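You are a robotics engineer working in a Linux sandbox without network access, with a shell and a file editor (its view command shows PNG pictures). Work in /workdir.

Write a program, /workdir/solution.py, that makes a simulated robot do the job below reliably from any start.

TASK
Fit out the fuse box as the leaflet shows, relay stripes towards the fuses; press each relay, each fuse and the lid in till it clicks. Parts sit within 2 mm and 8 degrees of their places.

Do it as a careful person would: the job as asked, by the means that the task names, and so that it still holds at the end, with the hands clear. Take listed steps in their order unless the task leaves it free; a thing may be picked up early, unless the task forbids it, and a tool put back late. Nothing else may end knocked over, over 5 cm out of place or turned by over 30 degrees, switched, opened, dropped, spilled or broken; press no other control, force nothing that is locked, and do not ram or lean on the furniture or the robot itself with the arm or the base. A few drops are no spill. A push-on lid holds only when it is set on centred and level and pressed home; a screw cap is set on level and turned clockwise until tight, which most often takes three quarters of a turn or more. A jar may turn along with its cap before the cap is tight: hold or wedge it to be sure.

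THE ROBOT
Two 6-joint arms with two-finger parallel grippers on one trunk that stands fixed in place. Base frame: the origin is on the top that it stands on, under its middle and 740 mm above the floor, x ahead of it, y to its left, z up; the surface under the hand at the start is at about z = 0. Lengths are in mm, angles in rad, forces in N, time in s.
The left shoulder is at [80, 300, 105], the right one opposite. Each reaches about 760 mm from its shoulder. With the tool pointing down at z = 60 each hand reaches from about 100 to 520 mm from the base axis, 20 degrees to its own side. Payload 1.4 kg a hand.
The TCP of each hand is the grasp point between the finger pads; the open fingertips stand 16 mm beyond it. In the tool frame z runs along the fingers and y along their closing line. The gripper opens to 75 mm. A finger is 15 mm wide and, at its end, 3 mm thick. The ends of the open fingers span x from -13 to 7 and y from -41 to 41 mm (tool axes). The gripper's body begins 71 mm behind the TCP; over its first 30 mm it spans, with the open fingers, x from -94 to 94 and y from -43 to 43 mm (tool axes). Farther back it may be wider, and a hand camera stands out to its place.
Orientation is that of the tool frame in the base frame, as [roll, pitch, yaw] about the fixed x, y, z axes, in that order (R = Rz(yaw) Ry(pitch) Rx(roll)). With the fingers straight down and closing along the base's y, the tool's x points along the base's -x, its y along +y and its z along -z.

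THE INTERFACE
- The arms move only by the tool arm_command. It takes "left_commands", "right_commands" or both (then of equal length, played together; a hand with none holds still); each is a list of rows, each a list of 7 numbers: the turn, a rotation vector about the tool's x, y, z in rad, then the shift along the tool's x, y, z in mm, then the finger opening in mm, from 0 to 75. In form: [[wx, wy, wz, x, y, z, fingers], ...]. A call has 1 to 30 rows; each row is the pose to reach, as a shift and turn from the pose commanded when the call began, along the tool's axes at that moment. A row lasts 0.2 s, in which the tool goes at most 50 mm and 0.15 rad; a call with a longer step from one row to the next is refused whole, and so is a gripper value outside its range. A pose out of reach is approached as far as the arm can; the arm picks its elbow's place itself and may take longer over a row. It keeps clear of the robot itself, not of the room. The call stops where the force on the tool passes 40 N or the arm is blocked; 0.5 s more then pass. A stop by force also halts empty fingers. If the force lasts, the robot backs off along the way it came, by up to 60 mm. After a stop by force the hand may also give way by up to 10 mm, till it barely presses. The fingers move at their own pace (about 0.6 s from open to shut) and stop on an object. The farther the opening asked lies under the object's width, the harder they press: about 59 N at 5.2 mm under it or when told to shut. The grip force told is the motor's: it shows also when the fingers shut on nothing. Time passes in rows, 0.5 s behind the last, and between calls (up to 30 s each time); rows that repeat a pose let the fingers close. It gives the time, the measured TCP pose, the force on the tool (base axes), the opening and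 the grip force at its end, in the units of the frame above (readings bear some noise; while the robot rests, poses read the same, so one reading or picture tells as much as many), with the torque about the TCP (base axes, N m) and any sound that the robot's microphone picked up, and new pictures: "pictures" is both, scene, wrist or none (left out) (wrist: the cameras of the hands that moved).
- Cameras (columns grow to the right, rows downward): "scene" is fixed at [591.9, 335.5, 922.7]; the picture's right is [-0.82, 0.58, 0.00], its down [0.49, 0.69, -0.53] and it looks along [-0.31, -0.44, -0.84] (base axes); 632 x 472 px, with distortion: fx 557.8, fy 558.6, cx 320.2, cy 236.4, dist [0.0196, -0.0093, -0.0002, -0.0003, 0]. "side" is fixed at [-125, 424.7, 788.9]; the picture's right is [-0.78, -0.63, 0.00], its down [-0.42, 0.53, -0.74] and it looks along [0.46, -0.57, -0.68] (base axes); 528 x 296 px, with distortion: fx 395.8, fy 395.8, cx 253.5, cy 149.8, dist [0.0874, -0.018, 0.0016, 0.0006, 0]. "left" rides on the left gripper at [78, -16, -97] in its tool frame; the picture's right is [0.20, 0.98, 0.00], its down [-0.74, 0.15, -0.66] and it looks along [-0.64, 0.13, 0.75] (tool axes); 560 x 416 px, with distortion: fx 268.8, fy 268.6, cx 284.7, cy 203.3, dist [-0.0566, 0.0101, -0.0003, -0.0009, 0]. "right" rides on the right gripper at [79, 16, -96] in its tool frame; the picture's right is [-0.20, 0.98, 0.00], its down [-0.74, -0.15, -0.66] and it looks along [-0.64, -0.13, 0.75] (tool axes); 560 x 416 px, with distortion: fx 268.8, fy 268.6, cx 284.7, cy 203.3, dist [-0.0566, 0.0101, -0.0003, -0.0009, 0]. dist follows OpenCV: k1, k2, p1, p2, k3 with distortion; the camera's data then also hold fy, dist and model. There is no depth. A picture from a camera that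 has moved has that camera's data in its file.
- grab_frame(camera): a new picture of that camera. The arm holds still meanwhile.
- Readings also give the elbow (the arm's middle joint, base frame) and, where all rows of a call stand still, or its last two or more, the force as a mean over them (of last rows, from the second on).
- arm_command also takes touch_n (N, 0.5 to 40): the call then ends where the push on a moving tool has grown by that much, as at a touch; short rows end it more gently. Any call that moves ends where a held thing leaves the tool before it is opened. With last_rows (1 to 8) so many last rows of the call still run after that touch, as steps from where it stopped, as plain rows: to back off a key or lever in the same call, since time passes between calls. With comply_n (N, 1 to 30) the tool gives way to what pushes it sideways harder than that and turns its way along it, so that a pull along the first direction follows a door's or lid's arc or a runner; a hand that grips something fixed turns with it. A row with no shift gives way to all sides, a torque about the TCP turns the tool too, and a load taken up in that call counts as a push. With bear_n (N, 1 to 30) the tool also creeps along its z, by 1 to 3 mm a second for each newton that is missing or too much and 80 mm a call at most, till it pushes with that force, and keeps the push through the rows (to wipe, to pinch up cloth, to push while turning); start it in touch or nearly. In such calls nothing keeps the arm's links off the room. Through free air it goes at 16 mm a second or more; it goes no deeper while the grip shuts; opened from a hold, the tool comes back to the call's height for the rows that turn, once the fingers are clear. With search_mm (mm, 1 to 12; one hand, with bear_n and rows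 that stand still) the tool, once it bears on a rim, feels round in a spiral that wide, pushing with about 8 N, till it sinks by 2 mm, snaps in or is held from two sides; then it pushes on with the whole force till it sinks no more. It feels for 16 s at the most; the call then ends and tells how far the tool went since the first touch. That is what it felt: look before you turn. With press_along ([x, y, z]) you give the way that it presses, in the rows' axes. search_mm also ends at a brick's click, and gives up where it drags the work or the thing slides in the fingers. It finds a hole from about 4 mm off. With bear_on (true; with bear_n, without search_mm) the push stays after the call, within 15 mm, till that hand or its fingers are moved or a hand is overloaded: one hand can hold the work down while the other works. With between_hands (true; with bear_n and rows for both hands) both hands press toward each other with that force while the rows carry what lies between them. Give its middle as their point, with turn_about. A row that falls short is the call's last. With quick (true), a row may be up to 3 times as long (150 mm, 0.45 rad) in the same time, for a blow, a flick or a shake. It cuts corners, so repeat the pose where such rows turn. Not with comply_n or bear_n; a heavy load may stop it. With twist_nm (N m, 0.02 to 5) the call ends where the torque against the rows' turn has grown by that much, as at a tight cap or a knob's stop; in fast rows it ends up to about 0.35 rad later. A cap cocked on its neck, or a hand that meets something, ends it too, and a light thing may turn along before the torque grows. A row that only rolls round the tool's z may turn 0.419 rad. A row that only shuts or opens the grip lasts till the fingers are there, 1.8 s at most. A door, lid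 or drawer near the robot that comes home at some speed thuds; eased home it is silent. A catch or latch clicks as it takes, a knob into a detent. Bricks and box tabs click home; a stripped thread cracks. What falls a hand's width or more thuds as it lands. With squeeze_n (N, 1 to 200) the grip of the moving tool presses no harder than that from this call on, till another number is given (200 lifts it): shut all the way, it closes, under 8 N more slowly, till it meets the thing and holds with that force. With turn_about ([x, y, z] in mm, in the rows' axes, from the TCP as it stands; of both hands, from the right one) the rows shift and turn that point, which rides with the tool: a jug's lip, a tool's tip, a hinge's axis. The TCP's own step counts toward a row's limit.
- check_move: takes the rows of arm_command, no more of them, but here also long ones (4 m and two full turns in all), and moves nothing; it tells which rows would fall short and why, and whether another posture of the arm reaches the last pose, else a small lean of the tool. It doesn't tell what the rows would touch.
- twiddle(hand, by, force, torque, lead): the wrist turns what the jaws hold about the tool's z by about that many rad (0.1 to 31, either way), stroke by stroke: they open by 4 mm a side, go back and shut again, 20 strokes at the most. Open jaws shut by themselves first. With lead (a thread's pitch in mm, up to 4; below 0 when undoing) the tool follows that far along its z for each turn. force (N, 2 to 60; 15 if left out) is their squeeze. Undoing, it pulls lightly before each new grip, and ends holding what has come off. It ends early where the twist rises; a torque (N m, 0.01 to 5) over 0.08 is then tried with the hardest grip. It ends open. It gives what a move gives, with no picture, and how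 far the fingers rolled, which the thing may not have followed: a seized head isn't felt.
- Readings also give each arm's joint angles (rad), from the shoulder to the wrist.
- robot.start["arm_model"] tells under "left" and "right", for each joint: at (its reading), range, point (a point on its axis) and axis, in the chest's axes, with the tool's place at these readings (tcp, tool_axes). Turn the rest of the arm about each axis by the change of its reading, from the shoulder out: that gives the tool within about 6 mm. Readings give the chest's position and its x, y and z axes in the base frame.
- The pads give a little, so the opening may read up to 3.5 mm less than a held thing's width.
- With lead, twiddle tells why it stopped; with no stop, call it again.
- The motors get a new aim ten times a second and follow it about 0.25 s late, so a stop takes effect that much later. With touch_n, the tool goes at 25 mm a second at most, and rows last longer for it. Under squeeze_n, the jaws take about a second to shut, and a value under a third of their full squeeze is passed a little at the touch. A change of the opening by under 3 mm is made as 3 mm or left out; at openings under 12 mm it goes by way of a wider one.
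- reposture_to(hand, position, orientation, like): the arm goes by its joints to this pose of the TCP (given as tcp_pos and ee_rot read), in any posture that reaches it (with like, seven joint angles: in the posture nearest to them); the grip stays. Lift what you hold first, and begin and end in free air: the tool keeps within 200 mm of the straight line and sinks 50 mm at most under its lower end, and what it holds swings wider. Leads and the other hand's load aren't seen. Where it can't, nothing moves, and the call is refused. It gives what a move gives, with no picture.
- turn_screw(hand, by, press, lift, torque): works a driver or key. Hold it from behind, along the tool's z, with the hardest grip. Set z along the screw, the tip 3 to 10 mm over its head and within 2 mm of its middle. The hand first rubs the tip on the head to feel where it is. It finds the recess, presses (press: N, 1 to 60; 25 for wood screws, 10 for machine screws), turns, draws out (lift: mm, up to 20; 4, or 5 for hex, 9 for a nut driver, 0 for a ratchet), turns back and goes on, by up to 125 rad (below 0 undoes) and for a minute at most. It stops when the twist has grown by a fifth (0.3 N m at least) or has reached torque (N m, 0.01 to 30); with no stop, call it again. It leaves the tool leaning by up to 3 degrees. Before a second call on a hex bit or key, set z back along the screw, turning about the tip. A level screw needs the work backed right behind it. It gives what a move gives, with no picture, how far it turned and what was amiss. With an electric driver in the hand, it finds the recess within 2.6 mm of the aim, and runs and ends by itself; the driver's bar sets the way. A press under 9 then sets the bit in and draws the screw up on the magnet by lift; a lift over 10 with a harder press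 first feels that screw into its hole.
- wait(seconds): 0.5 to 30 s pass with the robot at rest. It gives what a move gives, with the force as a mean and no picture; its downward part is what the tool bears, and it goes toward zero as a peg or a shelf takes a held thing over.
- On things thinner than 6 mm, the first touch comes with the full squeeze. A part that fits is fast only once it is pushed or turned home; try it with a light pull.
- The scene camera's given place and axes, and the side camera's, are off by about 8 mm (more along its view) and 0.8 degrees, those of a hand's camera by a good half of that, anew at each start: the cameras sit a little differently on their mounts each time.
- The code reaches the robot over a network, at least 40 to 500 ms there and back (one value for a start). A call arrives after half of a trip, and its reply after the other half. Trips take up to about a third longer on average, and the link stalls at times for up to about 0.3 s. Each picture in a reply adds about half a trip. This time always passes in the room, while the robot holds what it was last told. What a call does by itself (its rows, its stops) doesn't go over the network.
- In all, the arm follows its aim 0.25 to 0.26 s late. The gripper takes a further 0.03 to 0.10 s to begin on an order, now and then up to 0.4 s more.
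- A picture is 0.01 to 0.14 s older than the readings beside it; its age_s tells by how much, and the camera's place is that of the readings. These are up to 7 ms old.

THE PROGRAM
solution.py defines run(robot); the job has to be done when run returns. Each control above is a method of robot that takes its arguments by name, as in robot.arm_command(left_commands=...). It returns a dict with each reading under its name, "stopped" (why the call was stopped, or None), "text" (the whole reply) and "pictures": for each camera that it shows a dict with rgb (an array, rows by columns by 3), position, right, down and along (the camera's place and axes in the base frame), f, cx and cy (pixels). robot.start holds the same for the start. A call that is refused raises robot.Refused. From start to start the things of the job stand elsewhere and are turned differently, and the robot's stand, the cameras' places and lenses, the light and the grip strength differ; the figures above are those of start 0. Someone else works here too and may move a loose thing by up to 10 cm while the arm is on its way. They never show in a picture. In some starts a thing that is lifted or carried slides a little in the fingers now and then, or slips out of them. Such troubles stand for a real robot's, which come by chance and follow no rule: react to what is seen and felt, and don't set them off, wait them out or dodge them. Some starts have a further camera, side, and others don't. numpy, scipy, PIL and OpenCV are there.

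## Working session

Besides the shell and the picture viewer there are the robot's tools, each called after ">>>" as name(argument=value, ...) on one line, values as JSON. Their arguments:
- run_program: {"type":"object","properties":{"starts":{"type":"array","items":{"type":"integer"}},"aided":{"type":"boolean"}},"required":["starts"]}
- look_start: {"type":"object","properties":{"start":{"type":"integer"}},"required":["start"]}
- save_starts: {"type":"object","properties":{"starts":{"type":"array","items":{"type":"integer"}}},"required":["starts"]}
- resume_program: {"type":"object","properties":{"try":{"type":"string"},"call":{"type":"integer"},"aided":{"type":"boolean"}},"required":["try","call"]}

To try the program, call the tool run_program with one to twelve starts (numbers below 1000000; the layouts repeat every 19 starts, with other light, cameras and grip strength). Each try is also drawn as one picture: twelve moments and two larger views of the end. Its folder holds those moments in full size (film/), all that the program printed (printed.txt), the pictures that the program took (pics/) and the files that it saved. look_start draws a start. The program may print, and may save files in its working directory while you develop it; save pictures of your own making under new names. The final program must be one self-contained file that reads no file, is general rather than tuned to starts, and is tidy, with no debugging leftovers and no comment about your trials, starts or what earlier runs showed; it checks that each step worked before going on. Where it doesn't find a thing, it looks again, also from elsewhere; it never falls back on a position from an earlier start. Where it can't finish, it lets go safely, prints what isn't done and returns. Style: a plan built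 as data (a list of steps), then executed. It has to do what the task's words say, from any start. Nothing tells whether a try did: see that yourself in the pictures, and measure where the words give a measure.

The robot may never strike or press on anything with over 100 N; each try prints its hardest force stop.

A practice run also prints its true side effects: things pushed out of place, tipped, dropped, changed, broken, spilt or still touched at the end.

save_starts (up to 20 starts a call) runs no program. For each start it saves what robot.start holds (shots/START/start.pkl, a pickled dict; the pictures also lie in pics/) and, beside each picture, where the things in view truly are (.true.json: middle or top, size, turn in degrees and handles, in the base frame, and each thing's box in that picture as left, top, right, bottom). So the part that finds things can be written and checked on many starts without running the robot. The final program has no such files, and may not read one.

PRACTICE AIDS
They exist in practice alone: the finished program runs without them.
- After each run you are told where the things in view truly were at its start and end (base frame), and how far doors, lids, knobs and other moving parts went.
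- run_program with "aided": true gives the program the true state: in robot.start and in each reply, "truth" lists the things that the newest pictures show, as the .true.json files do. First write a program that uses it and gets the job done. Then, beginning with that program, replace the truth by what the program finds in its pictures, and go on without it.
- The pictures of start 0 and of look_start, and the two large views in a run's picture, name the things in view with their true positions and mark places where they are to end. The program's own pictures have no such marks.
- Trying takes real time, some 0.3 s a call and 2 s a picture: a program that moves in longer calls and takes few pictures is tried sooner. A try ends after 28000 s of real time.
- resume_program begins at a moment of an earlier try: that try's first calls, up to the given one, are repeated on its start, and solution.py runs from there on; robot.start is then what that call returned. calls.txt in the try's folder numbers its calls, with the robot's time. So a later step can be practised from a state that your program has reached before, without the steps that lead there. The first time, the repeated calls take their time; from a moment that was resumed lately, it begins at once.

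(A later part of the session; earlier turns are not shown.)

```bash
cd /workdir; cat src/c_thing.py
```

```text
# ------------------------------------------------------- the parts in a picture

# Each colour as a wedge of tones: where it points, its way and spread in degrees, and its least depth.
HUES = {"red": ((0.03, -0.08), 34, 12, 0.42), "orange": ((0.42, 0), 83, 10, 0.55),
        "yellow": ((0.06, 0.1), 89, 11, 0.53), "green": ((0.4, 0.2), 177, 18, 0.62),
        "teal": ((0.05, 0.15), 213, 14, 0.25), "blue": ((0.05, 0.15), 245, 14, 0.45)}
# What has no hue: its range of lightness, and how much like wood it may look.
SHADES = {"black": (-9, -0.45, 0.4), "grey": (-1.0, 9, 0.24), "white": (-1.0, 9, 0.24), "metal": (-9, 9, 0.24)}


def ramp(x, start, end):
    return np.clip((x - start) / (end - start), 0, 1)


def likeness(tones, colour):
    """How much tones look like a colour, from 0 to 1."""
    if colour in SHADES:
        red, warm, light = np.moveaxis(tones, -1, 0)
        low, high, warmest = SHADES[colour]
        plain = ramp(0.4 * red + 0.92 * warm, warmest, warmest - 0.14) * ramp(np.hypot(red, warm), 0.45, 0.3)
        return plain * ramp(light, low - 0.15, low + 0.15) * ramp(light, high + 0.15, high - 0.15)
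    tip, hue, width, least = HUES[colour]
    red, warm = np.moveaxis(tones[..., :2] - np.float32(tip), -1, 0)
    off = abs((np.degrees(np.arctan2(warm, red)) - hue + 180) % 360 - 180)
    return ramp(off, 1.3 * width, 0.7 * width) * ramp(np.hypot(red, warm), 0.75 * least, 1.25 * least)


def own_likeness(tones, colour, held):
    """As likeness; the shade of a hand leaves less to tell a held thing's colour by."""
    if not held:
        return likeness(tones, colour)
    return 0.3 + 0.7 * likeness(tones, "metal" if colour in ("grey", "white") else colour)


class Cuboid:
    """Points on the twelve edges of a body that stands on its frame's xy plane."""

    def __init__(self, size, rounding):
        self.half, self.rounding = np.array(size) / 2, rounding
        self.middle = np.array([0, 0, self.half[2]])
        signs, ways, places = [], [], []
        for axis, a, b in itertools.product(range(3), (-1, 1), (-1, 1)):
            for t in np.linspace(-1, 1, 2 + min(int(size[axis] / 4), 10)) * (self.half[axis] - 2):
                signs.append(np.roll([0, a, b], axis))
                ways.append(np.eye(3)[axis])
                places.append(ways[-1] * t)
        self.signs, self.ways = np.array(signs), np.array(ways)
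        self.points = self.middle + self.signs * (self.half - rounding) + places
        self.rim = self.points + 0.5 * self.signs * [1, 0, 1]  # just outside it, where no finger touches it

    def outline(self, picture, frames, edges="outline"):
        """For each frame: the edges' pixels, their outward normals, and their share in the picture.

        The `edges` are those of the "outline", those of the "upper" face, or the "creases" between faces.
        """
        seen = inv(picture.pose) @ frames
        eyes = inv(seen)[..., None, :3, 3] - self.middle
        facing = (self.signs * eyes > self.half - self.rounding).sum(-1)
        up = np.round(frames[..., 2:3, :3]) * (edges == "upper")
        chosen = (self.signs * up).sum(-1) > 0 if edges == "upper" else facing == 1 + (edges == "creases")
        local = place(seen, self.points)
        at = picture.project(local)
        along = picture.project(place(seen, self.points + self.ways)) - at
        lengths = np.linalg.norm(along, axis=-1) + 1e-9
        normals = along[..., ::-1] * [1, -1] / lengths[..., None]
        outward = at - picture.project(place(seen, self.middle + up * self.half))
        normals *= np.sign((outward * normals).sum(-1))[..., None]
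        scale = picture.focal[0] / np.maximum(local[..., 2], 30)
        return at + normals * (self.rounding * scale)[..., None], normals, chosen * np.minimum(lengths / scale, 1)


SHAPES = {"fuse": Cuboid(BODY["fuse"], 0.3), "relay": Cuboid(BODY["relay"], 1.0), "lid": Cuboid(BODY["lid"], 1.2)}


def outline_scores(picture, kind, colour, frames, shown=None, held=False, edges="outline"):
    """How well a body's outline fits the picture at each of the frames, from 0 to 1."""
    at, normals, shares = SHAPES[kind].outline(picture, frames, edges)
    shares = shares * (sample(picture.free, at) if shown is None else shown)
    inner, outer = (sample(picture.tones, at + step * normals) for step in (-2, 2))
    contrast = ramp(np.linalg.norm((inner - outer) * np.float32([1, 1, 0.6]), axis=-1), 0.03, 0.3)
    spill = (0.3 if colour in SHADES else 0.8) * likeness(outer, colour)
    fits = own_likeness(inner, colour, held) * contrast * (1 - spill)
    return (fits * shares).sum(-1) / np.maximum(shares.sum(-1), 12)


def crease_scores(picture, kind, frames, shown):
    """How clearly the picture shows a body's creases at each of the frames, from 0 to 1."""
    at, normals, shares = SHAPES[kind].outline(picture, frames, "creases")
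    inner, outer = (sample(picture.tones, at + step * normals)[..., 2] for step in (-4, 2))
    return (ramp(abs(inner - outer), 0.05, 0.4) * shares * shown).sum(-1) / np.maximum((shares * shown).sum(-1), 8)


FIXED = 1e-4  # the spread of what a fit is to leave alone


def fit_outline(picture, kind, colour, T, spread, axes, held=False):
    """Moves the frame T onto the body's outline, by about `spread` along `axes`; also gives the share that fits."""
    shape, x, spread = SHAPES[kind], np.zeros(7), np.r_[spread, 0.3]  # the last: pixels by which blur widens it
    image = blur(picture.rgb.astype(np.float32), 0.5)

    def moved(x):
        return T @ axes @ frame(x) @ inv(axes)

    for reach in (2.5, 1.5):
        at, normals, shares = shape.outline(picture, moved(x))
        used = (shares > 0.15) & picture.sees(shape.rim, moved(x))
        if used.sum() < 8:
            return T, 0.0
        at, normals, shares = at[used], normals[used], shares[used]
        cut = profiles(image, at, normals, reach + 1.25)
        offsets, heights = peaks(np.linalg.norm(cut[:, 6:] - cut[:, :-6], axis=-1))
        goal = at + normals * offsets[:, None]
        own = own_likeness(sample(picture.tones, (goal - 2.5 * normals)[None])[0], colour, held)
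        weights = ramp(heights, 4, 14) * ramp(own, 0.05, 0.4) * (abs(offsets) < reach + 0.25)

        def misses(x):
            seen = shape.outline(picture, moved(x))[0][used]
            return np.r_[(((seen - goal) * normals).sum(1) + x[6]) * weights * np.sqrt(shares), 0.6 * x / spread]

        fit = least_squares(misses, x, loss=edge_loss(len(goal)), f_scale=reach / 3, x_scale=spread, max_nfev=10)
        x = fit.x
    return moved(x), np.average(weights * (abs(fit.fun[:-7]) < 0.8), weights=shares)


def rests(kind):
    """The ways in which a part can rest, as frames from the point of the surface under its body."""
    thick, _, tall = BODY[kind]
    return {"flat": shift(tall / 2, 0, thick / 2) @ turn(1, -math.pi / 2), "sunk": np.eye(4),
            "upright": shift(z=PINS[kind]), "inverted": shift(z=tall) @ turn(1, math.pi)}


def tones_at(picture, kind, T, points, beside=False):
    """The tones at points of a part; NaN where they are hidden, or not seen `beside` its body."""
    shape, seen = SHAPES[kind], inv(picture.pose) @ T
    body = solid(place(seen, shape.middle + (shape.half - 0.3) * CORNERS))
    shown = picture.sees(points, T) & ~shaded(place(seen, points) * (2 if beside else 1), [body])
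    return np.where(shown[:, None], sample(picture.tones, picture.pixels(points, T)[None])[0], np.nan)


def pin_score(picture, kind, T):
    """How clearly the pins show where the frame puts them, from 0 to 1."""
    x, own, beside = {"fuse": (0, [-8.25, -8.25, 8.25, 8.25], [-15, -1, 1, 15]),
                      "relay": (6, [-6, -2, 2, 6], [-15, -16, 16, 15])}[kind]
    on, off = (tones_at(picture, kind, T, np.stack(grid([x], y, [-4, -6, -8, -10]), -1), True) for y in (own, beside))
    metal = likeness(on, "metal")
    marks = metal * (1 - likeness(off, "metal") + ramp(np.linalg.norm(on - off, axis=1), 0.05, 0.35)) / 2
    return np.nansum(marks) / max(np.isfinite(marks).sum(), 6)


def stripe_scores(picture, T):
    """How much darker than the rest the head of a relay is at the stripe's place, for each quarter turn."""
    points = np.stack(grid(np.linspace(-6, 6, 5), [-10.3, -9.5, -8.7], [BODY["relay"][2]]), -1)
    lights = np.array([tones_at(picture, "relay", T @ turn(2, k * math.pi / 2), points)[:, 2] for k in range(4)])
    counts = np.isfinite(lights).sum(1)
    means = np.where(counts >= 6, np.nansum(lights, 1) / np.maximum(counts, 1), np.nan)
    if np.isfinite(means).sum() < 3:
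        return np.zeros(4)
    return np.nan_to_num([np.nanmin(np.delete(means, k)) - means[k] for k in range(4)])


def find_stripe(picture, T):
    """The true frame of a relay whose head is seen close up near the frame T; None if its stripe doesn't show."""
    x, y, quarters = grid(np.arange(-1.5, 1.6, 0.5), np.arange(-6, 6.1, 0.4), np.arange(4))
    frames = picture.pose @ shift(x, y) @ inv(picture.pose) @ T @ turn(2, quarters * math.pi / 2)

    def light(xs, ys):
        points = np.stack(grid(xs, ys, [BODY["relay"][2]]), -1)
        return sample(picture.tones[..., 2], picture.pixels(points, frames)).mean(1)

    bar = np.max([light([x - 2, x, x + 2], [-10.5, -8.5]) for x in (-7, 0, 7)], 0)
    ends = np.min([light([x], [-10.5, -9.5, -8.5]) for x in (-12.4, 12.4)], 0) - bar
    beside = np.min([light([x - 3, x, x + 3], [-5, -3]) for x in (-5, 5)], 0) - bar
    letters = light(np.arange(-8, 9, 2), [2, 4]) - bar
    scores = np.min([beside, 2 * ends, 3 * letters], 0) + 0.2 * ends
    second, best = np.sort(scores.reshape(-1, 4).max(0))[-2:]
    return frames[scores.argmax()] if best > max(0.18, second + 0.12) else None


def grey_or_white(pictures, T):
    """The colour of a plain relay, by how much lighter its upper face is than the wood round it."""
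    middle, ways = spot(T, SHAPES["relay"].middle), np.linspace(0, 2 * math.pi, 40)
    face = middle + np.stack(grid(*[np.linspace(-9, 9, 7)] * 2, [13]), -1)
    ring = middle + np.c_[45 * np.cos(ways), 45 * np.sin(ways), np.full(40, -13)]
    leads = []
    for picture in pictures:
        own, around = (sample(picture.tones, picture.pixels(points)[None])[0, :, 2] for points in (face, ring))
        wood = around[picture.sees(ring) & (around > -0.6)]
        leads.append(np.percentile(own, 70) - (np.percentile(wood, 60) if len(wood) > 8 else 0.05))
    return "white" if np.mean(leads) > 0.18 else "grey"


def plainness(picture, kind, T):
    """From 0 to 1, how plain the upper face of a lying relay is; it isn't where the pins point up."""
    face = np.stack(grid([14], np.linspace(-9.5, 9.5, 11), np.linspace(4.5, 21.5, 11)), -1)
    if kind != "relay" or abs(T[2, 2]) > 0.7 or not picture.sees(face, T).all():
        return 1.0
    light = sample(picture.tones, picture.pixels(face, T)[None])[0, :, 2]
    return ramp(np.std(light - light @ face @ np.linalg.pinv(face)), 0.115, 0.065)  # a steady rise is only shade


def way_round(picture, kind, T, pose):
    """Of the turns that leave a resting body's outline alike, the one that its marks bear out, and how clearly."""
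    if pose == "inverted" or pose != "flat" and kind != "relay":
        return T, 0.3
    turns, middle = 4 if kind == "relay" else 2, spot(T, SHAPES[kind].middle)
    frames = planar(*middle[:2], np.arange(turns) * 2 * math.pi / turns) @ shift(*-middle[:2]) @ T
    if pose != "flat":
        marks = 0.6 * ramp(stripe_scores(picture, T), 0.05, 0.3)
    else:
        marks = np.array([pin_score(picture, kind, each) for each in frames])
        way = picture.pose[:3, 3] - middle
        for k in np.flatnonzero((frames[:, :3, 2] @ way > 0.25 * np.linalg.norm(way)) & (kind == "relay")):
            marks[k] += 0.15 * ramp(stripe_scores(picture, frames[k]).max(), 0.15, 0.35)
    return frames[marks.argmax()], marks.max() - np.sort(marks)[-2]


def locate(picture, kind, colour, near, poses):
    """The frame of a part that rests in one of the poses near a point of a surface, and how well it fits."""
    steps, found = np.arange(-9, 9.1, 1.5), []
    x, y, yaw = grid(steps, steps, rad(np.arange(0, 90 if kind == "relay" else 180, 6)))
    for pose in poses:
        frames = planar(near[0] + x, near[1] + y, yaw, near[2]) @ rests(kind)[pose]
        scores = outline_scores(picture, kind, colour, frames)
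        if kind == "relay":  # its sides may lie in deep shade
            scores += 0.7 * outline_scores(picture, kind, colour, frames, edges="upper")
        T, _ = fit_resting(picture, kind, colour, frames[scores.argmax()])
        T, mark = way_round(picture, kind, T, pose)
        found.append((outline_scores(picture, kind, colour, T[None])[0] + 0.5 * min(mark, 0.5), mark, T))
    _, mark, T = max(found, key=lambda each: each[0])
    T, share = fit_resting(picture, kind, colour, T)
    return T, share * ramp(mark, 0, 0.2) * plainness(picture, kind, T)


def fit_resting(picture, kind, colour, T):
    """As fit_outline, for a thing that can only slide and turn on its surface."""
    upward = abs(T[2, :3]) > 0.7
    spread = np.r_[np.where(upward, 0.1, FIXED), np.where(upward, FIXED, 4)]
    return fit_outline(picture, kind, colour, T, spread, shift(*SHAPES[kind].middle))


def locate_held(picture, thing, tool):
    """The frame on a tool of a thing that may have slid between its pads, and how well it fits."""
    colour, shape, T = thing.colour, SHAPES[thing.kind], tool @ thing.T
    ray = thing.middle - (inv(tool) @ picture.pose)[:3, 3]
    axes = tool @ turn(1, math.atan2(ray[0], ray[2]))  # a slide along their z doesn't show
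    slides = np.arange(-12, 12.1, 0.5)
    frames = axes @ shift(slides) @ inv(axes) @ T
    shown = picture.sees(shape.rim, T)
    costs = 0.09 * ramp(abs(slides), 0.5, 2.5) + 0.004 * abs(slides)
    costs -= 0.25 * cv2.dilate(crease_scores(picture, thing.kind, frames, shown)[None], np.ones((1, 7)))[0]
    best = (outline_scores(picture, thing.kind, colour, frames, shown, True) - costs).argmax()
    spread = [FIXED] * 3 + [0.5, 0.3, FIXED]
    slid, stayed = (fit_outline(picture, thing.kind, colour, each, spread, inv(each) @ axes, True)
                    for each in (frames[best], T))
    T, share = slid if slid[1] > stayed[1] + 0.04 * (abs(slides[best]) > 2) else stayed
    return inv(tool) @ T, share


def locate_offered(picture, thing, T):
    """The frame of a thing that the other hand holds near the frame T, and how well it fits."""
    colour, shape = thing.colour, SHAPES[thing.kind]
    x, y = grid(*[np.arange(-7, 7.1, 1)] * 2)
    frames = picture.pose @ shift(x, y) @ inv(picture.pose) @ T
    shown = picture.sees(shape.points + 0.5 * shape.signs, T)
    T = frames[(outline_scores(picture, thing.kind, colour, frames, shown, True) - 0.015 * np.hypot(x, y)).argmax()]
    return fit_outline(picture, thing.kind, colour, T, [FIXED] * 3 + [1, 1, 0.1], inv(T) @ picture.pose, True)
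```

```bash
cd /workdir; cat src/c_sight.py | sed -n 1,130p; sed -n 1,400p runs/039_start112/log.txt | tail -60; ls runs/039_start112/o | tail -30; ls runs/039_start112/d
```

```text
# ---------------------------------------------------------------- pictures

WOOD = np.array([0.14, 0.32])  # redness and warmth of the table


def tones_of(rgb):
    """Redness, warmth and lightness of each pixel, all logarithmic."""
    mix = np.float32([[1, 0.5, 1 / 3], [-1, 0.5, 1 / 3], [0, -1, 1 / 3]])
    return np.log(blur(rgb.astype(np.float32), 0.7) + 12) @ mix


class Picture:
    """A picture, its lens and the camera's frame in the room."""

    screens = []  # the solids of things that may hide others

    def __init__(self, data, pose=None):
        self.rgb = np.asarray(data["rgb"])
        self.focal = np.array([data["f"], data.get("fy", data["f"])])
        self.centre = np.array([data["cx"], data["cy"]])
        self.dist = np.array(data.get("dist", [0] * 5), float)
        if pose is None:
            u, _, v = np.linalg.svd(np.c_[data["right"], data["down"], data["along"]])
            pose = shift(*data["position"])
            pose[:3, :3] = u @ v
        self.pose = pose
        self.solids = []  # the robot's, in the camera's frame
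        self.cast = np.zeros(2)

    def sees(self, points, thing=None):
        """Which points are in the picture and not behind the robot or a screen."""
        local = place(inv(self.pose) if thing is None else inv(self.pose) @ thing, points)
        return (local[:, 2] > 30) & self.inside(self.project(local)) & ~shaded(local, self.solids + self.screens)

    def screen(self, blocks, rim):
        """Takes it that these blocks, each with a rim round it, hide what is behind them."""
        self.screens = [solid(place(inv(self.pose) @ T, CORNERS * np.maximum(half + rim, 0.2))) for T, half in blocks]
        return self

    def free(self):
        """1 where the picture doesn't show the robot."""
        height, width = self.rgb.shape[:2]
        rows, columns = grid(np.arange(1.5, height, 4), np.arange(1.5, width, 4))
        far = 2000 * self.rays(np.c_[columns, rows]) @ self.pose[:3, :3]
        mask = (~shaded(far, self.solids)).reshape(len(np.unique(rows)), -1).astype(np.float32)
        mask = cv2.resize(cv2.erode(mask, np.ones((3, 3))), (width, height), interpolation=cv2.INTER_NEAREST)
        mask[[0, -1]] = mask[:, [0, -1]] = 0
        return mask

    def wood(self):
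        """The tones of the table in this picture."""
        tones = tones_of(self.rgb)[::3, ::3][self.free[::3, ::3] > 0]
        wooden = (abs(tones - [0.22, 0.45, 5]) < [0.22, 0.35, 1.1]).all(1)
        return np.median(tones[wooden], 0) if wooden.sum() > 200 else np.array([*WOOD + self.cast, 4.8])

    def tones(self):
        """The tones without the camera's cast, lightness counted from the table's."""
        return tones_of(self.rgb) - np.float32([*self.cast, self.wood[2]])

    def project(self, local):
        """Pixels of points that are given in the camera's frame."""
        depth = np.maximum(local[..., 2], 1.0)
        x, y = local[..., 0] / depth, local[..., 1] / depth
        r = np.minimum(x * x + y * y, 3)
        k1, k2, p1, p2, k3 = self.dist
        g = 1 + r * (k1 + r * (k2 + r * k3))
        bent = np.stack([x * g + 2 * p1 * x * y + p2 * (r + 2 * x * x),
                         y * g + p1 * (r + 2 * y * y) + 2 * p2 * x * y], -1)
        return bent * self.focal + self.centre

    def pixels(self, points, thing=None):
        """Pixels of points of the room, or of a thing with the given frame."""
        seen = inv(self.pose)
        return self.project(place(seen if thing is None else seen @ thing, points))

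    def rays(self, pixels):
        lens = np.array([[self.focal[0], 0, self.centre[0]], [0, self.focal[1], self.centre[1]], [0, 0, 1]])
        flat = cv2.undistortPoints(np.array(pixels, float).reshape(-1, 1, 2), lens, self.dist).reshape(-1, 2)
        return np.c_[flat, np.ones(len(flat))] @ self.pose[:3, :3].T

    def at_height(self, pixels, z):
        rays = self.rays(pixels)
        return self.pose[:3, 3] + rays * (z - self.pose[2, 3]) / np.minimum(rays[:, 2:], -1e-3)

    def inside(self, pixels, rim=3):
        size = np.array(self.rgb.shape[1::-1])
        return ((pixels > rim) & (pixels < size - 1 - rim)).all(-1)

    def flatten(self, image, plane, half, step):
        """The image as it lies on the xy plane of a frame: rows along y, columns along x."""
        x, y = np.meshgrid(*(np.arange(step / 2 - h, h, step) for h in half))
        return sample(image, self.pixels(np.stack([x, y, 0 * x], -1).reshape(-1, 3), plane).reshape(*x.shape, 2))

    def across(self, thing, points, ways):
        """Pixels of points on a thing's lines, and the lines' normals in the picture."""
        at = self.pixels(points, thing)
        along = self.pixels(points + 0.3 * ways, thing) - at
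        along /= np.linalg.norm(along, axis=-1, keepdims=True) + 1e-9
        return at, np.stack([along[..., 1], -along[..., 0]], -1)


def solid(points):
    """The planes that enclose the points, as rows of an outward normal and an offset."""
    return np.unique(ConvexHull(points).equations.round(5), axis=0)


def shaded(points, solids):
    """Which points a solid hides from the origin."""
    out = np.zeros(len(points), bool)
    for planes in solids:
        slopes = points @ planes[:, :3].T + 1e-9
        cuts = -planes[:, 3] / slopes
        out |= np.where(slopes < 0, cuts, 0).max(1, initial=0) < np.where(slopes > 0, cuts, 1).min(1, initial=1)
    return out


def sample(image, pixels, how=cv2.INTER_LINEAR):
    pixels = np.clip(pixels, -1e4, 1e4).astype(np.float32)
    return cv2.remap(image, pixels[..., 0], pixels[..., 1], how, borderMode=cv2.BORDER_REPLICATE)


def blur(image, sigma):
    return cv2.GaussianBlur(image, (0, 0), sigma)


 328  646.0    hand_over [   0.     0.     0.  -108.5  -27.     0. ]
 328  646.0      offer [   0.     0.     0.  -108.5  -27.     0. ]
 331  652.8        held red moved [ 0. -0. -0. -0.  0. -0.] share 0.63 at [286.4   8.   54.3] true red fuse [289.  10.  51.]
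 335  661.8        offered moved [-0.   0.   0.   0.1 -0.7  1. ] share 0.45 
 335  661.8        -> ([119.3 119.3 -15.7   0.    3.6  24.5] [  64.4    8.5 -122.   292.5   12.6   47.8])
 336  666.0      shut right <red [ 5.3  0.1 12.6] z[ 1.  -0.  -0.2] fit1.00> [  64.4    8.5 -122.   292.5   12.6   47.8] 8.60
 339  669.4      park left
 342  672.9      held red moved [-0.  -0.   0.  -0.6  0.2 -0.4] share 0.77 at [284.1   7.9  54.2] true red fuse [289.  10.  51.]
 342  672.9    insert right [   0.     0.     0.  -108.5  -27.     0. ]
 342  672.9      hover right [   0.     0.     0.  -108.5  -27.     0. ]
 344  675.7        held red moved [ 0.   0.  -0.  -0.2 -0.2 -0.1] share 0.67 at [443.3 -65.1 122.1] true red fuse [442. -67. 117.]
 345  679.7        at [0.3 0.3 8.1] deg [ 0.1 -0.   0.1] F [-0.5  0.2  0.9]
 346  679.7        held red moved [-0.   0.   0.  -0.1 -0.  -0. ] share 0.62 at [443.8 -63.7  81.2] true red fuse [443. -65.  76.]
 346  679.7        -> [  -0.    -0.1 -163.7  443.6  -63.6   62.4]
 346  679.7      peck right [  -0.    -0.1 -163.7  443.6  -63.6   62.4] [2.2 2.2]
 347  681.2        at [1.1 6.8 0.5] deg [-0.  -0.3 -0.6] F [0.8 0.5 0.7]
 348  685.8        at [ 2.8  2.1 -0.8] deg [-0.2  0.2  0.1] F [3.5 1.9 4.7]
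 349  685.8      held red moved [ 0.   0.  -0.  -0.  -0.2 -0. ] share 0.73 at [441.6 -66.4  72.6] true red fuse [441. -69.  67.]
 349  685.8      felt [2.4 3.8 0. ] mouth moved [ 0.2 -1.8 -0.8]
 349  685.8      peck right [  -0.1   -0.1 -163.5  442.9  -62.    61.6] [0. 0.]
 350  687.2        at [-0.5  3.5  4.7] deg [-0.1  0.3 -0.5] F [-2.3 -1.  -0.5]
 351  691.8        at [ 0.4 -0.1  0.3] deg [-0.   0.   0.1] F [4.2 1.6 5.2]
 352  693.8      at [ 1.5  0.2 -1.6] deg [ 0.  -0.3  0. ] F [ 2.1  1.3 10.1]
 353  695.8      at [ 1.3 -0.  -0.6] deg [-0.2  0.3  0.2] F [-1.9 -0.7  1.4]
 354  695.8      held red moved [-0.   0.   0.   0.   0.8  0. ] share 0.81 at [440.8 -62.7  72. ] true red fuse [442. -65.  67.]
 354  695.8      felt [ 1.7 -0.1 -0. ] mouth moved [ 0.4  0.1 -0.6]
 354  695.8      peck right [  -0.1   -0.1 -163.5  442.5  -62.2   61. ] [-0.6  0. ]
 355  697.2        at [-1.5  4.5  4.1] deg [-0.2  0.1 -0.5] F [-1.9 -1.4 -1. ]
 356  701.8        at [ 0.1 -0.2  0.7] deg [-0.1  0.   0. ] F [3.1 1.7 4. ]
 357  703.8      at [ 0.9  0.8 -1.1] deg [ 0.1 -0.1 -0. ] F [2.5 0.2 9.1]
 358  705.8      at [0.1 0.6 0.3] deg [ 0.   0.4 -0.1] F [1.4 1.2 3.2]
 359  705.8      held red moved [-0.  -0.   0.   0.   0.1  0. ] share 0.59 at [442.5 -62.9  72.2] true red fuse [443. -65.  67.]
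 359  705.8      felt [0.5 0.7 0. ] mouth moved [-0.3 -0.1  0.3]
 359  705.8      peck right [  -0.1   -0.  -163.7  442.8  -62.1   61.2] [-0.9 -0.2]
 360  707.2        at [-2.1  4.4  3.7] deg [-0.1  0.3 -0.6] F [-1.9 -0.9 -1.2]
 361  711.9        at [-0.5 -0.2 -2.6] deg [ 0.  -0.1 -0. ] F [3.5 1.8 3.1]
 362  713.8      at [ 0.9  0.4 -8.2] deg [ 0.2 -0.6  0.2] F [1.  1.2 7.6]
 363  715.8         !! arm_command stopped: None heard: snap
 363  715.8      at [  2.    0.6 -15.5] deg [ 0.2 -0.9  0. ] F [-1.1  0.1 12.3]
 364  717.8      at [  0.2   0.2 -12.7] deg [-0.1  0.5  0.1] F [2.3 1.9 4.2]
 365  719.8      at [ -0.1   0.2 -12. ] deg [-0.   0.2  0.1] F [1.6 1.1 1.5]
 365  719.8    let_go right [   0.     0.     0.  -108.5  -27.     0. ]
 367  722.4  === STEP 6 fuse 2, yellow
 367  722.4  fit yellow 2
 367  722.4    fetch yellow
 367  722.4      pick_out yellow
 367  722.4        inspect <yellow [418.4 349.7   4.3] z[-1.  -0.2 -0. ] fit0.60>
 367  722.4          park right
 369  727.2          face left [418.4 349.7   4.3] (170 200 240) 20 ()
 372  732.1          -> <yellow [420.5 353.6   4.3] z[-1.  -0.3 -0. ] fit1.00>
 372  732.1        -> <yellow [420.5 353.6   4.3] z[-1.  -0.3 -0. ] fit1.00>
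 372  732.1      park right
 373  733.5      pick <yellow [420.5 353.6   4.3] z[-1.  -0.3 -0. ] fit1.00> <grip left w29 o43 ready1 s7.0>
 373  733.5        park right
 375  737.7        follow moved [-0.   0.  -0.  -0.  -2.7  0.8] <yellow [420.4 350.8   4.3] z[-1.  -0.3  0. ] fit1.00> true yellow fuse [426. 353.   4.]
 377  745.3        shut left <yellow [420.4 350.8   4.3] z[-1.  -0.3  0. ] fit1.00> [ 11.5 -89.5  11.5 431.  353.6   4.3] 29.00
 380  748.1        held yellow moved [-0.   0.   0.   0.3  0.3  0.2] share 0.64 at [418.6 350.3  56.8] true yellow fuse [425. 352.  56.]
 380  748.1    hand_over [  0.    0.    0.  -77.5 -27.    0. ]
 380  748.1      offer [  0.    0.    0.  -77.5 -27.    0. ]
 383  752.8        held yellow moved [ 0.   0.  -0.   0.1 -0.2  0.1] share 0.57 at [326.   25.6  65.3] true yellow fuse [332.  29.  62.]
0442_held0.jpg
0446_held0.jpg
0450_offer.jpg
0457_held0.jpg
0459_held0.jpg
0461_held0.jpg
0464_held0.jpg
0469_held0.jpg
0474_held0.jpg
0490_follow.jpg
0495_held0.jpg
0498_held0.jpg
0502_offer.jpg
0509_held0.jpg
0511_held0.jpg
0513_held0.jpg
0516_held0.jpg
0533_follow.jpg
0538_held0.jpg
0541_held0.jpg
0545_offer.jpg
0552_held0.jpg
0554_held0.jpg
0556_held0.jpg
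0559_held0.jpg
0564_held0.jpg
0569_held0.jpg
0574_held0.jpg
0579_held0.jpg
0669_follow.jpg
0086_loose.pkl
0087_state1.pkl
0092_loose.pkl
0095_follow.pkl
0100_held.pkl
0103_held.pkl
0107_offer.pkl
0112_held.pkl
0116_offer.pkl
0123_held.pkl
0125_held.pkl
0125_sight.pkl
0127_held.pkl
0127_sight.pkl
0130_held.pkl
0130_sight.pkl
0138_state2.pkl
0143_loose.pkl
0146_follow.pkl
0151_held.pkl
0157_loose.pkl
0161_follow.pkl
0166_held.pkl
0169_held.pkl
0173_offer.pkl
0180_held.pkl
0182_held.pkl
0182_sight.pkl
0184_held.pkl
0184_sight.pkl
0187_held.pkl
0187_sight.pkl
0195_state3.pkl
0200_loose.pkl
0203_follow.pkl
0208_held.pkl
0214_loose.pkl
0219_follow.pkl
0224_held.pkl
0228_held.pkl
0232_offer.pkl
0239_held.pkl
0241_held.pkl
0241_sight.pkl
0243_held.pkl
0243_sight.pkl
0246_held.pkl
0246_sight.pkl
0255_state4.pkl
0260_loose.pkl
0266_follow.pkl
0271_held.pkl
0277_loose.pkl
0280_follow.pkl
0285_held.pkl
0288_held.pkl
0292_offer.pkl
0299_held.pkl
0301_held.pkl
0301_sight.pkl
0303_held.pkl
0303_sight.pkl
0306_held.pkl
0306_sight.pkl
0315_state5.pkl
0320_loose.pkl
0323_follow.pkl
0328_held.pkl
0331_held.pkl
0335_offer.pkl
0342_held.pkl
0344_held.pkl
0344_sight.pkl
0346_held.pkl
0346_sight.pkl
0349_held.pkl
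0349_sight.pkl
0354_held.pkl
0354_sight.pkl
0359_held.pkl
0359_sight.pkl
0367_state6.pkl
0372_loose.pkl
0375_follow.pkl
0380_held.pkl
0383_held.pkl
0387_offer.pkl
0394_held.pkl
0396_held.pkl
0396_sight.pkl
0398_held.pkl
0398_sight.pkl
0401_held.pkl
0401_sight.pkl
0414_held.pkl
0414_sight.pkl
0416_held.pkl
0416_sight.pkl
0419_held.pkl
0419_sight.pkl
0427_state7.pkl
0432_loose.pkl
0437_follow.pkl
0442_held.pkl
0446_held.pkl
0450_offer.pkl
0457_held.pkl
0459_held.pkl
0459_sight.pkl
0461_held.pkl
0461_sight.pkl
0464_held.pkl
0464_sight.pkl
0469_held.pkl
0469_sight.pkl
0474_held.pkl
0474_sight.pkl
0482_state8.pkl
0487_loose.pkl
0490_follow.pkl
0495_held.pkl
0498_held.pkl
0502_offer.pkl
0509_held.pkl
0511_held.pkl
0511_sight.pkl
0513_held.pkl
0513_sight.pkl
0516_held.pkl
0516_sight.pkl
0525_state9.pkl
0530_loose.pkl
0533_follow.pkl
0538_held.pkl
0541_held.pkl
0545_offer.pkl
0552_held.pkl
0554_held.pkl
0554_sight.pkl
0556_held.pkl
0556_sight.pkl
0559_held.pkl
0559_sight.pkl
0564_held.pkl
0564_sight.pkl
0569_held.pkl
0569_sight.pkl
0574_held.pkl
0574_sight.pkl
0579_held.pkl
0579_sight.pkl
0587_state10.pkl
0592_loose.pkl
0596_loose.pkl
0602_loose.pkl
0655_loose.pkl
0660_loose.pkl
0664_loose.pkl
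0669_follow.pkl
0672_loose.pkl
0676_loose.pkl
0682_loose.pkl
0747_loose.pkl
0803_loose.pkl
0864_loose.pkl
0922_loose.pkl
0980_loose.pkl
1042_loose.pkl
1104_loose.pkl
1159_loose.pkl
```

```bash
cd /workdir; cat src/g_scene.py; cat dev/replay.py
```

```text
# ------------------------------------------------------------ finding things

class Thing:
    """A part or the lid. Its frame is in the room while it rests, on the tool while it is held."""

    def __init__(self, colour, T, fit=1.0):
        self.colour, self.kind, self.T, self.fit = colour, KINDS[colour], T, fit
        self.striped = self.kind != "relay"  # whether it is known which way round it is

    def __str__(self):
        return "lid" if self.kind == "lid" else f"{self.colour} {self.kind}"

    def read_stripe(self, picture, T):
        """Turns a relay's frame to its stripe, if the picture shows that at T."""
        scores = stripe_scores(picture, T)
        if scores.max() > 0.15:
            self.T, self.striped = self.T @ turn(2, scores.argmax() * math.pi / 2), True

    @property
    def middle(self):
        return spot(self.T, SHAPES[self.kind].middle)

    @property
    def sunk(self):
        """Whether it stands in a slot of the holder."""
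        return self.T[2, 2] > 0.7 and abs(self.T[2, 3] - HOLDER[2]) < 5

    @property
    def level(self):
        """The height of its lowest point."""
        return min(T[2, 3] - abs(T[2, :3]) @ half for T, half in self.blocks())

    def near(self, other, reach=20):
        return np.linalg.norm(self.middle - other.middle) < reach

    def agrees(self, other):
        """Whether another look has found the same thing at the same place, its head the same way."""
        return self.colour == other.colour and self.near(other, 10) and self.T[:3, 2] @ other.T[:3, 2] > 0.95

    def blocks(self):
        thick, wide, tall = BODY[self.kind]
        x, y = {"fuse": (1, 12.5), "relay": (10, 10), "lid": (60, 135)}[self.kind]
        return [block(self.T, [-thick / 2, -wide / 2, 0], [thick / 2, wide / 2, tall]),
                block(self.T, [-x, -y, -PINS[self.kind]], [x, y, 0])]

    def balls(self):
        return block_balls(self.blocks(), 12 if self.kind == "lid" else 5)


class Chart:
    """A square of the table seen from above: rows along y, columns along x."""

    def __init__(self, middle, half, step):
        self.corner, self.step = np.array(middle[:2], float) - half + step / 2, step
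        spans = zip(self.corner, np.broadcast_to(half, 2))
        self.x, self.y = np.meshgrid(*(start + np.arange(0, 2 * h, step) for start, h in spans))

    def views(self, pictures, heights):
        """For each picture: where the cells at these heights are in it, and how good its view of them is."""
        points = np.stack(np.broadcast_arrays(self.x, self.y, heights), -1).reshape(-1, 3)
        for picture in pictures:
            local = place(inv(picture.pose), points)
            lengths = np.linalg.norm(local, axis=1)
            steep = (picture.pose[2, 3] - points[:, 2]) / lengths
            at = picture.project(local).reshape(*self.x.shape, 2).astype(np.float32)
            worth = (steep * 300 / lengths) ** 4 * (steep > 0.55) * (local[:, 2] > 0.55 * lengths) * (lengths < 560)
            if worth.any():
                yield picture, at, (worth.reshape(self.x.shape) * sample(picture.free, at)).astype(np.float32)

    def merge(self, pictures, heights, measure):
        """The mean over all views of a measure that is taken of each picture's tones on the chart."""
        total = 0 * np.atleast_3d(measure(np.zeros(self.x.shape + (3,), np.float32)))
        weight = np.full(self.x.shape + (1,), 1e-3, np.float32)
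        for picture, at, worth in self.views(pictures, heights):
            total = total + np.atleast_3d(measure(sample(picture.tones, at))) * worth[..., None]
            weight += worth[..., None]
        return total / weight

    def match(self, image, shapes, yaws):
        """For each yaw, the best place for a pattern of rectangles as a score and a frame, the best first."""
        reach = max(math.hypot(abs(x) + a, abs(y) + b) for x, y, a, b, _ in shapes)
        size = 2 * math.ceil(reach / self.step) + 1
        pattern = drawing([size * self.step / 2] * 2, self.step, shapes)
        pattern /= pattern[pattern > 0].sum()
        found = []
        for yaw in yaws:
            turning = cv2.getRotationMatrix2D((size // 2, size // 2), -math.degrees(yaw), 1)
            turned = cv2.warpAffine(pattern, turning, (size, size))
            _, score, _, cell = cv2.minMaxLoc(cv2.filter2D(image, -1, turned, borderType=cv2.BORDER_CONSTANT))
            found.append((score, planar(*self.corner + np.array(cell) * self.step, yaw)))
        return sorted(found, key=lambda each: -each[0])


TABLE = (340, -70), np.array([370, 590])  # the middle and half size of what the arms can reach
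ALL_ROUND = rad(np.arange(0, 360, 4))


def find_box(picture, usable):
    """Seeks the box all over a picture whose own place may be known only roughly; gives what track_print does."""
    chart = Chart(picture.at_height([picture.centre - [0, 60]], BOX_HEIGHT)[0], 330, 2.5)

    def lines(tones):
        light, plain = tones[..., 2], blur(likeness(tones, "metal"), 2)
        return np.clip(blur(light, 0.8) - blur(light, 2), -0.05, 0.1) * plain * ramp(blur(light, 5), 0.3, -0.2)

    image = chart.merge([picture], BOX_HEIGHT, lines)[..., 0]
    shapes = [(x, y, a + (value > 0), b + (value > 0), value) for x, y, a, b, value in print_shapes()]
    for _, ground in chart.match(image, shapes, ALL_ROUND)[:4]:
        guess = shift(z=BOX_HEIGHT) @ ground
        box, count, weight = seek_print(picture, guess, np.ones(len(PRINT_POINTS), bool), 48)
        if box[2, 2] > 0.97 and count > max(0.6 * usable(box).sum(), 60):
            slipped = max(track_print(picture, box @ shift(x), usable(box @ shift(x)))[1] for x in (-62, 62))
            if count > 1.08 * slipped:
                return box, count, weight
    return None, 0, None


def find_holder(pictures):
    """The frame under the middle of the board that holds parts, or None."""
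    def holes(tones):
        dark = cv2.morphologyEx(tones[..., 2], cv2.MORPH_BLACKHAT, np.ones((27, 27)))
        return ramp(dark, 0.1, 0.6) * ramp(blur(tones[..., 1], 12), 0.1, 0.25)

    slots = SLOTS["fuse"] + SLOTS["relay"]
    rims = [(x, y, a + 4, b + 4, -0.3) for x, y, a, b in slots]
    shapes = [(0, 0, 110, 85, -0.05)] + rims + [(*slot, 1) for slot in slots]
    chart = Chart(*TABLE, 2)
    _, T = chart.match(chart.merge(pictures, HOLDER[2], holes)[..., 0], shapes, ALL_ROUND)[0]
    chart, yaws = Chart(T[:2, 3], 165, 1), yaw_of(T) + rad(np.arange(-3, 3.1, 0.5))
    score, T = chart.match(chart.merge(pictures, HOLDER[2], holes)[..., 0], shapes, yaws)[0]
    return T if score > 0.25 else None


def find_leaflet(pictures):
    """The frame in the middle of the leaflet's foot, x pointing behind it, or None."""
    chart = Chart(*TABLE, 3)
    image = chart.merge(pictures, 0, lambda tones: likeness(tones, "metal") * ramp(tones[..., 2], -0.6, -0.1))[..., 0]
    score, T = chart.match(image, [(6, 0, 24, 240, -1), (15, 0, 15, 210, 1)], rad(np.arange(-30, 31, 1.5)))[0]
    return T if score > 0.55 else None


def find_lid(pictures, floor):
    """The lid, where it waits on the table, or None."""
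    def bar(tones):
        dark = cv2.morphologyEx(tones[..., 2], cv2.MORPH_BLACKHAT, np.ones((13, 13)))
        return ramp(dark, 0.1, 0.5) * blur(likeness(tones, "metal"), 10)

    chart = Chart(*TABLE, 2.5)
    room = (floor(chart.x, chart.y, True) == 0) & (chart.x > 100) & (np.hypot(chart.x - 60, chart.y + 300) < 600)
    image = chart.merge(pictures, LID_TOP + 10, bar)[..., 0] * cv2.erode(np.float32(room), np.ones((25, 25)))
    score, T = chart.match(image, [(0, 0, 22, 50, -0.35), (0, 0, 7, 35, 1)], ALL_ROUND[:45])[0]
    return Thing("black", shift(z=LID_TOP) @ T) if score > 0.2 else None


def find_parts(pictures, chart, floor, colours, tumbled):
    """What may be parts of these colours; floor(x, y) is the height that they rest at, NaN where none can."""
    heights = floor(chart.x, chart.y)
    radii = np.hypot(*np.meshgrid(*[np.arange(-16, 17) * chart.step] * 2))
    disc, ring = (radii < 10).astype(np.float32), ((radii > 25) & (radii < 32)).astype(np.float32)
    plain = {"grey", "white"} <= set(colours)  # these two are sought as one

    def marks(tones, colour):
        if not (tumbled and colour in SHADES):
            return likeness(tones, colour)
        light = cv2.morphologyEx(tones[..., 2], cv2.MORPH_OPEN, np.ones((5, 5)))
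        lighter = ramp(cv2.morphologyEx(light, cv2.MORPH_TOPHAT, np.ones((25, 25))), 0.05, 0.25)
        return likeness(tones, colour) * np.where(heights < BOX_HEIGHT, 1, lighter)  # the box is grey, too

    for kind in ("fuse", "relay"):
        own = [colour for colour in colours if KINDS[colour] == kind and not (plain and colour == "white")]
        if not own:
            continue
        tops = top_height(kind, np.nan_to_num(heights))
        images = chart.merge(pictures, tops, lambda tones: np.dstack([marks(tones, colour) for colour in own]))
        for colour, image in zip(own, np.moveaxis(images, -1, 0)):
            blobs = cv2.filter2D(image, -1, disc / disc.sum() - 1.6 * ring / ring.sum()) * np.isfinite(heights)
            for _ in range(10 if colour in SHADES else 5):
                cell = np.unravel_index(blobs.argmax(), blobs.shape)
                if blobs[cell] < 0.15:
                    break
                point = np.array([chart.x[cell], chart.y[cell], tops[cell]])
                around = np.hypot(chart.x - point[0], chart.y - point[1]) < 20
                blobs[around] = 0
                views, levels = best_views(pictures, point)[:2], np.unique(heights[around & np.isfinite(heights)])
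                fits = [examine(picture, colour, point, levels, floor, tumbled) for picture in views]
                if fits:
                    T = max(fits, key=lambda each: each[1])[0]
                    name = grey_or_white(views, T) if plain and colour == "grey" else colour
                    yield Thing(name, T, np.mean([share for _, share in fits]))


def top_height(kind, level):
    """How high a part that rests at a level shows most of itself."""
    return level + (23 if kind == "relay" else np.where(level == HOLDER[2], 18, 7))


def examine(picture, colour, point, levels, floor, tumbled):
    """The frame of a part that shows at a point and rests at one of the levels, and how well it fits.

    Only where one may have `tumbled` is it taken to stand on its head or its pins.
    """
    kind, fits = KINDS[colour], []
    for level in levels:
        near = np.r_[picture.at_height(picture.pixels([point]), top_height(kind, level))[0, :2], level]
        T, share = locate(picture, kind, colour, near, ("flat", "sunk")[:1 + (level == HOLDER[2])])
        if tumbled and share < 0.25:
            T, share = locate(picture, kind, colour, near, ("inverted", "upright"))
            share -= 0.2
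        floats = abs(floor(*spot(T, SHAPES[kind].middle)[:2, None])[0] - level) > 1
        fits.append((T, share * (not floats)))
    return max(fits, key=lambda each: each[1])


def best_views(pictures, point):
    """The pictures that show a point and its surroundings, the nearest and steepest first."""
    around = point + np.array([[0, 0, 0], [16, 0, 0], [-16, 0, 0], [0, 16, 0], [0, -16, 0]])
    ways = [(picture.pose[:3, 3] - point, picture) for picture in pictures if picture.sees(around).all()]
    return [picture for way, picture in sorted(ways, key=lambda each: -each[0][2] ** 2 / np.linalg.norm(each[0]) ** 3)]
"""Pictures of a run, rebuilt from its tape and states."""
import sys,pickle,glob,json
sys.path.insert(0,'/workdir/dev')
from wrap import *
class Run:
    def __init__(s,name):
        s.R=glob.glob('/workdir/runs/'+name+'*')[0]+'/'; s.tape={}
        with open(s.R+'tape.pkl','rb') as f:
            while True:
                try: r=pickle.load(f)
                except EOFError: break
                s.tape[r[0]]=r
        fs=sorted(glob.glob(s.R+'pics/*png'),key=lambda f:int(f.split('/')[-1].split('_')[0])); fs=[f for f in fs if '/000_' not in f]
        s.pics=dict(zip([c for c in s.tape if s.tape[c][1]=='grab_frame'],fs))
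        s.log=open(s.R+'log.txt').read().splitlines()
    def job(s,call):
        f=[f for f in sorted(glob.glob(s.R+'d/*state*.pkl')) if int(f.split('/')[-1][:4])<=call][-1]
        k,n,job=pickle.load(open(f,'rb')); job.robot=s; job.upset=False; job.__dict__.setdefault('lost',[]); job.fallen=False
        for c in range(n+1,call+1):
            if 'left_tcp_pos' in s.tape[c][3]: job.note(s.tape[c][3])
        return job
    def grab_frame(s,camera):
        f=s.pics[s.call]; d=json.load(open(f[:-3]+'json')); d['rgb']=cv2.imread(f)[...,::-1].copy(); return {'pictures':{camera:d}}
    def picture(s,call,job=None):
        job=job or s.job(call); s.call=call; arm=getattr(job,s.tape[call][2]['camera']); arm.casts=arm.casts[:22]
        return job,job.picture(arm)
    def truth(s,call):
        return next(s.tape[c][3]['truth'] for c in range(call,0,-1) if s.tape[c][3].get('truth'))
```

View /workdir/runs/039_start112/o/0669_follow.jpg

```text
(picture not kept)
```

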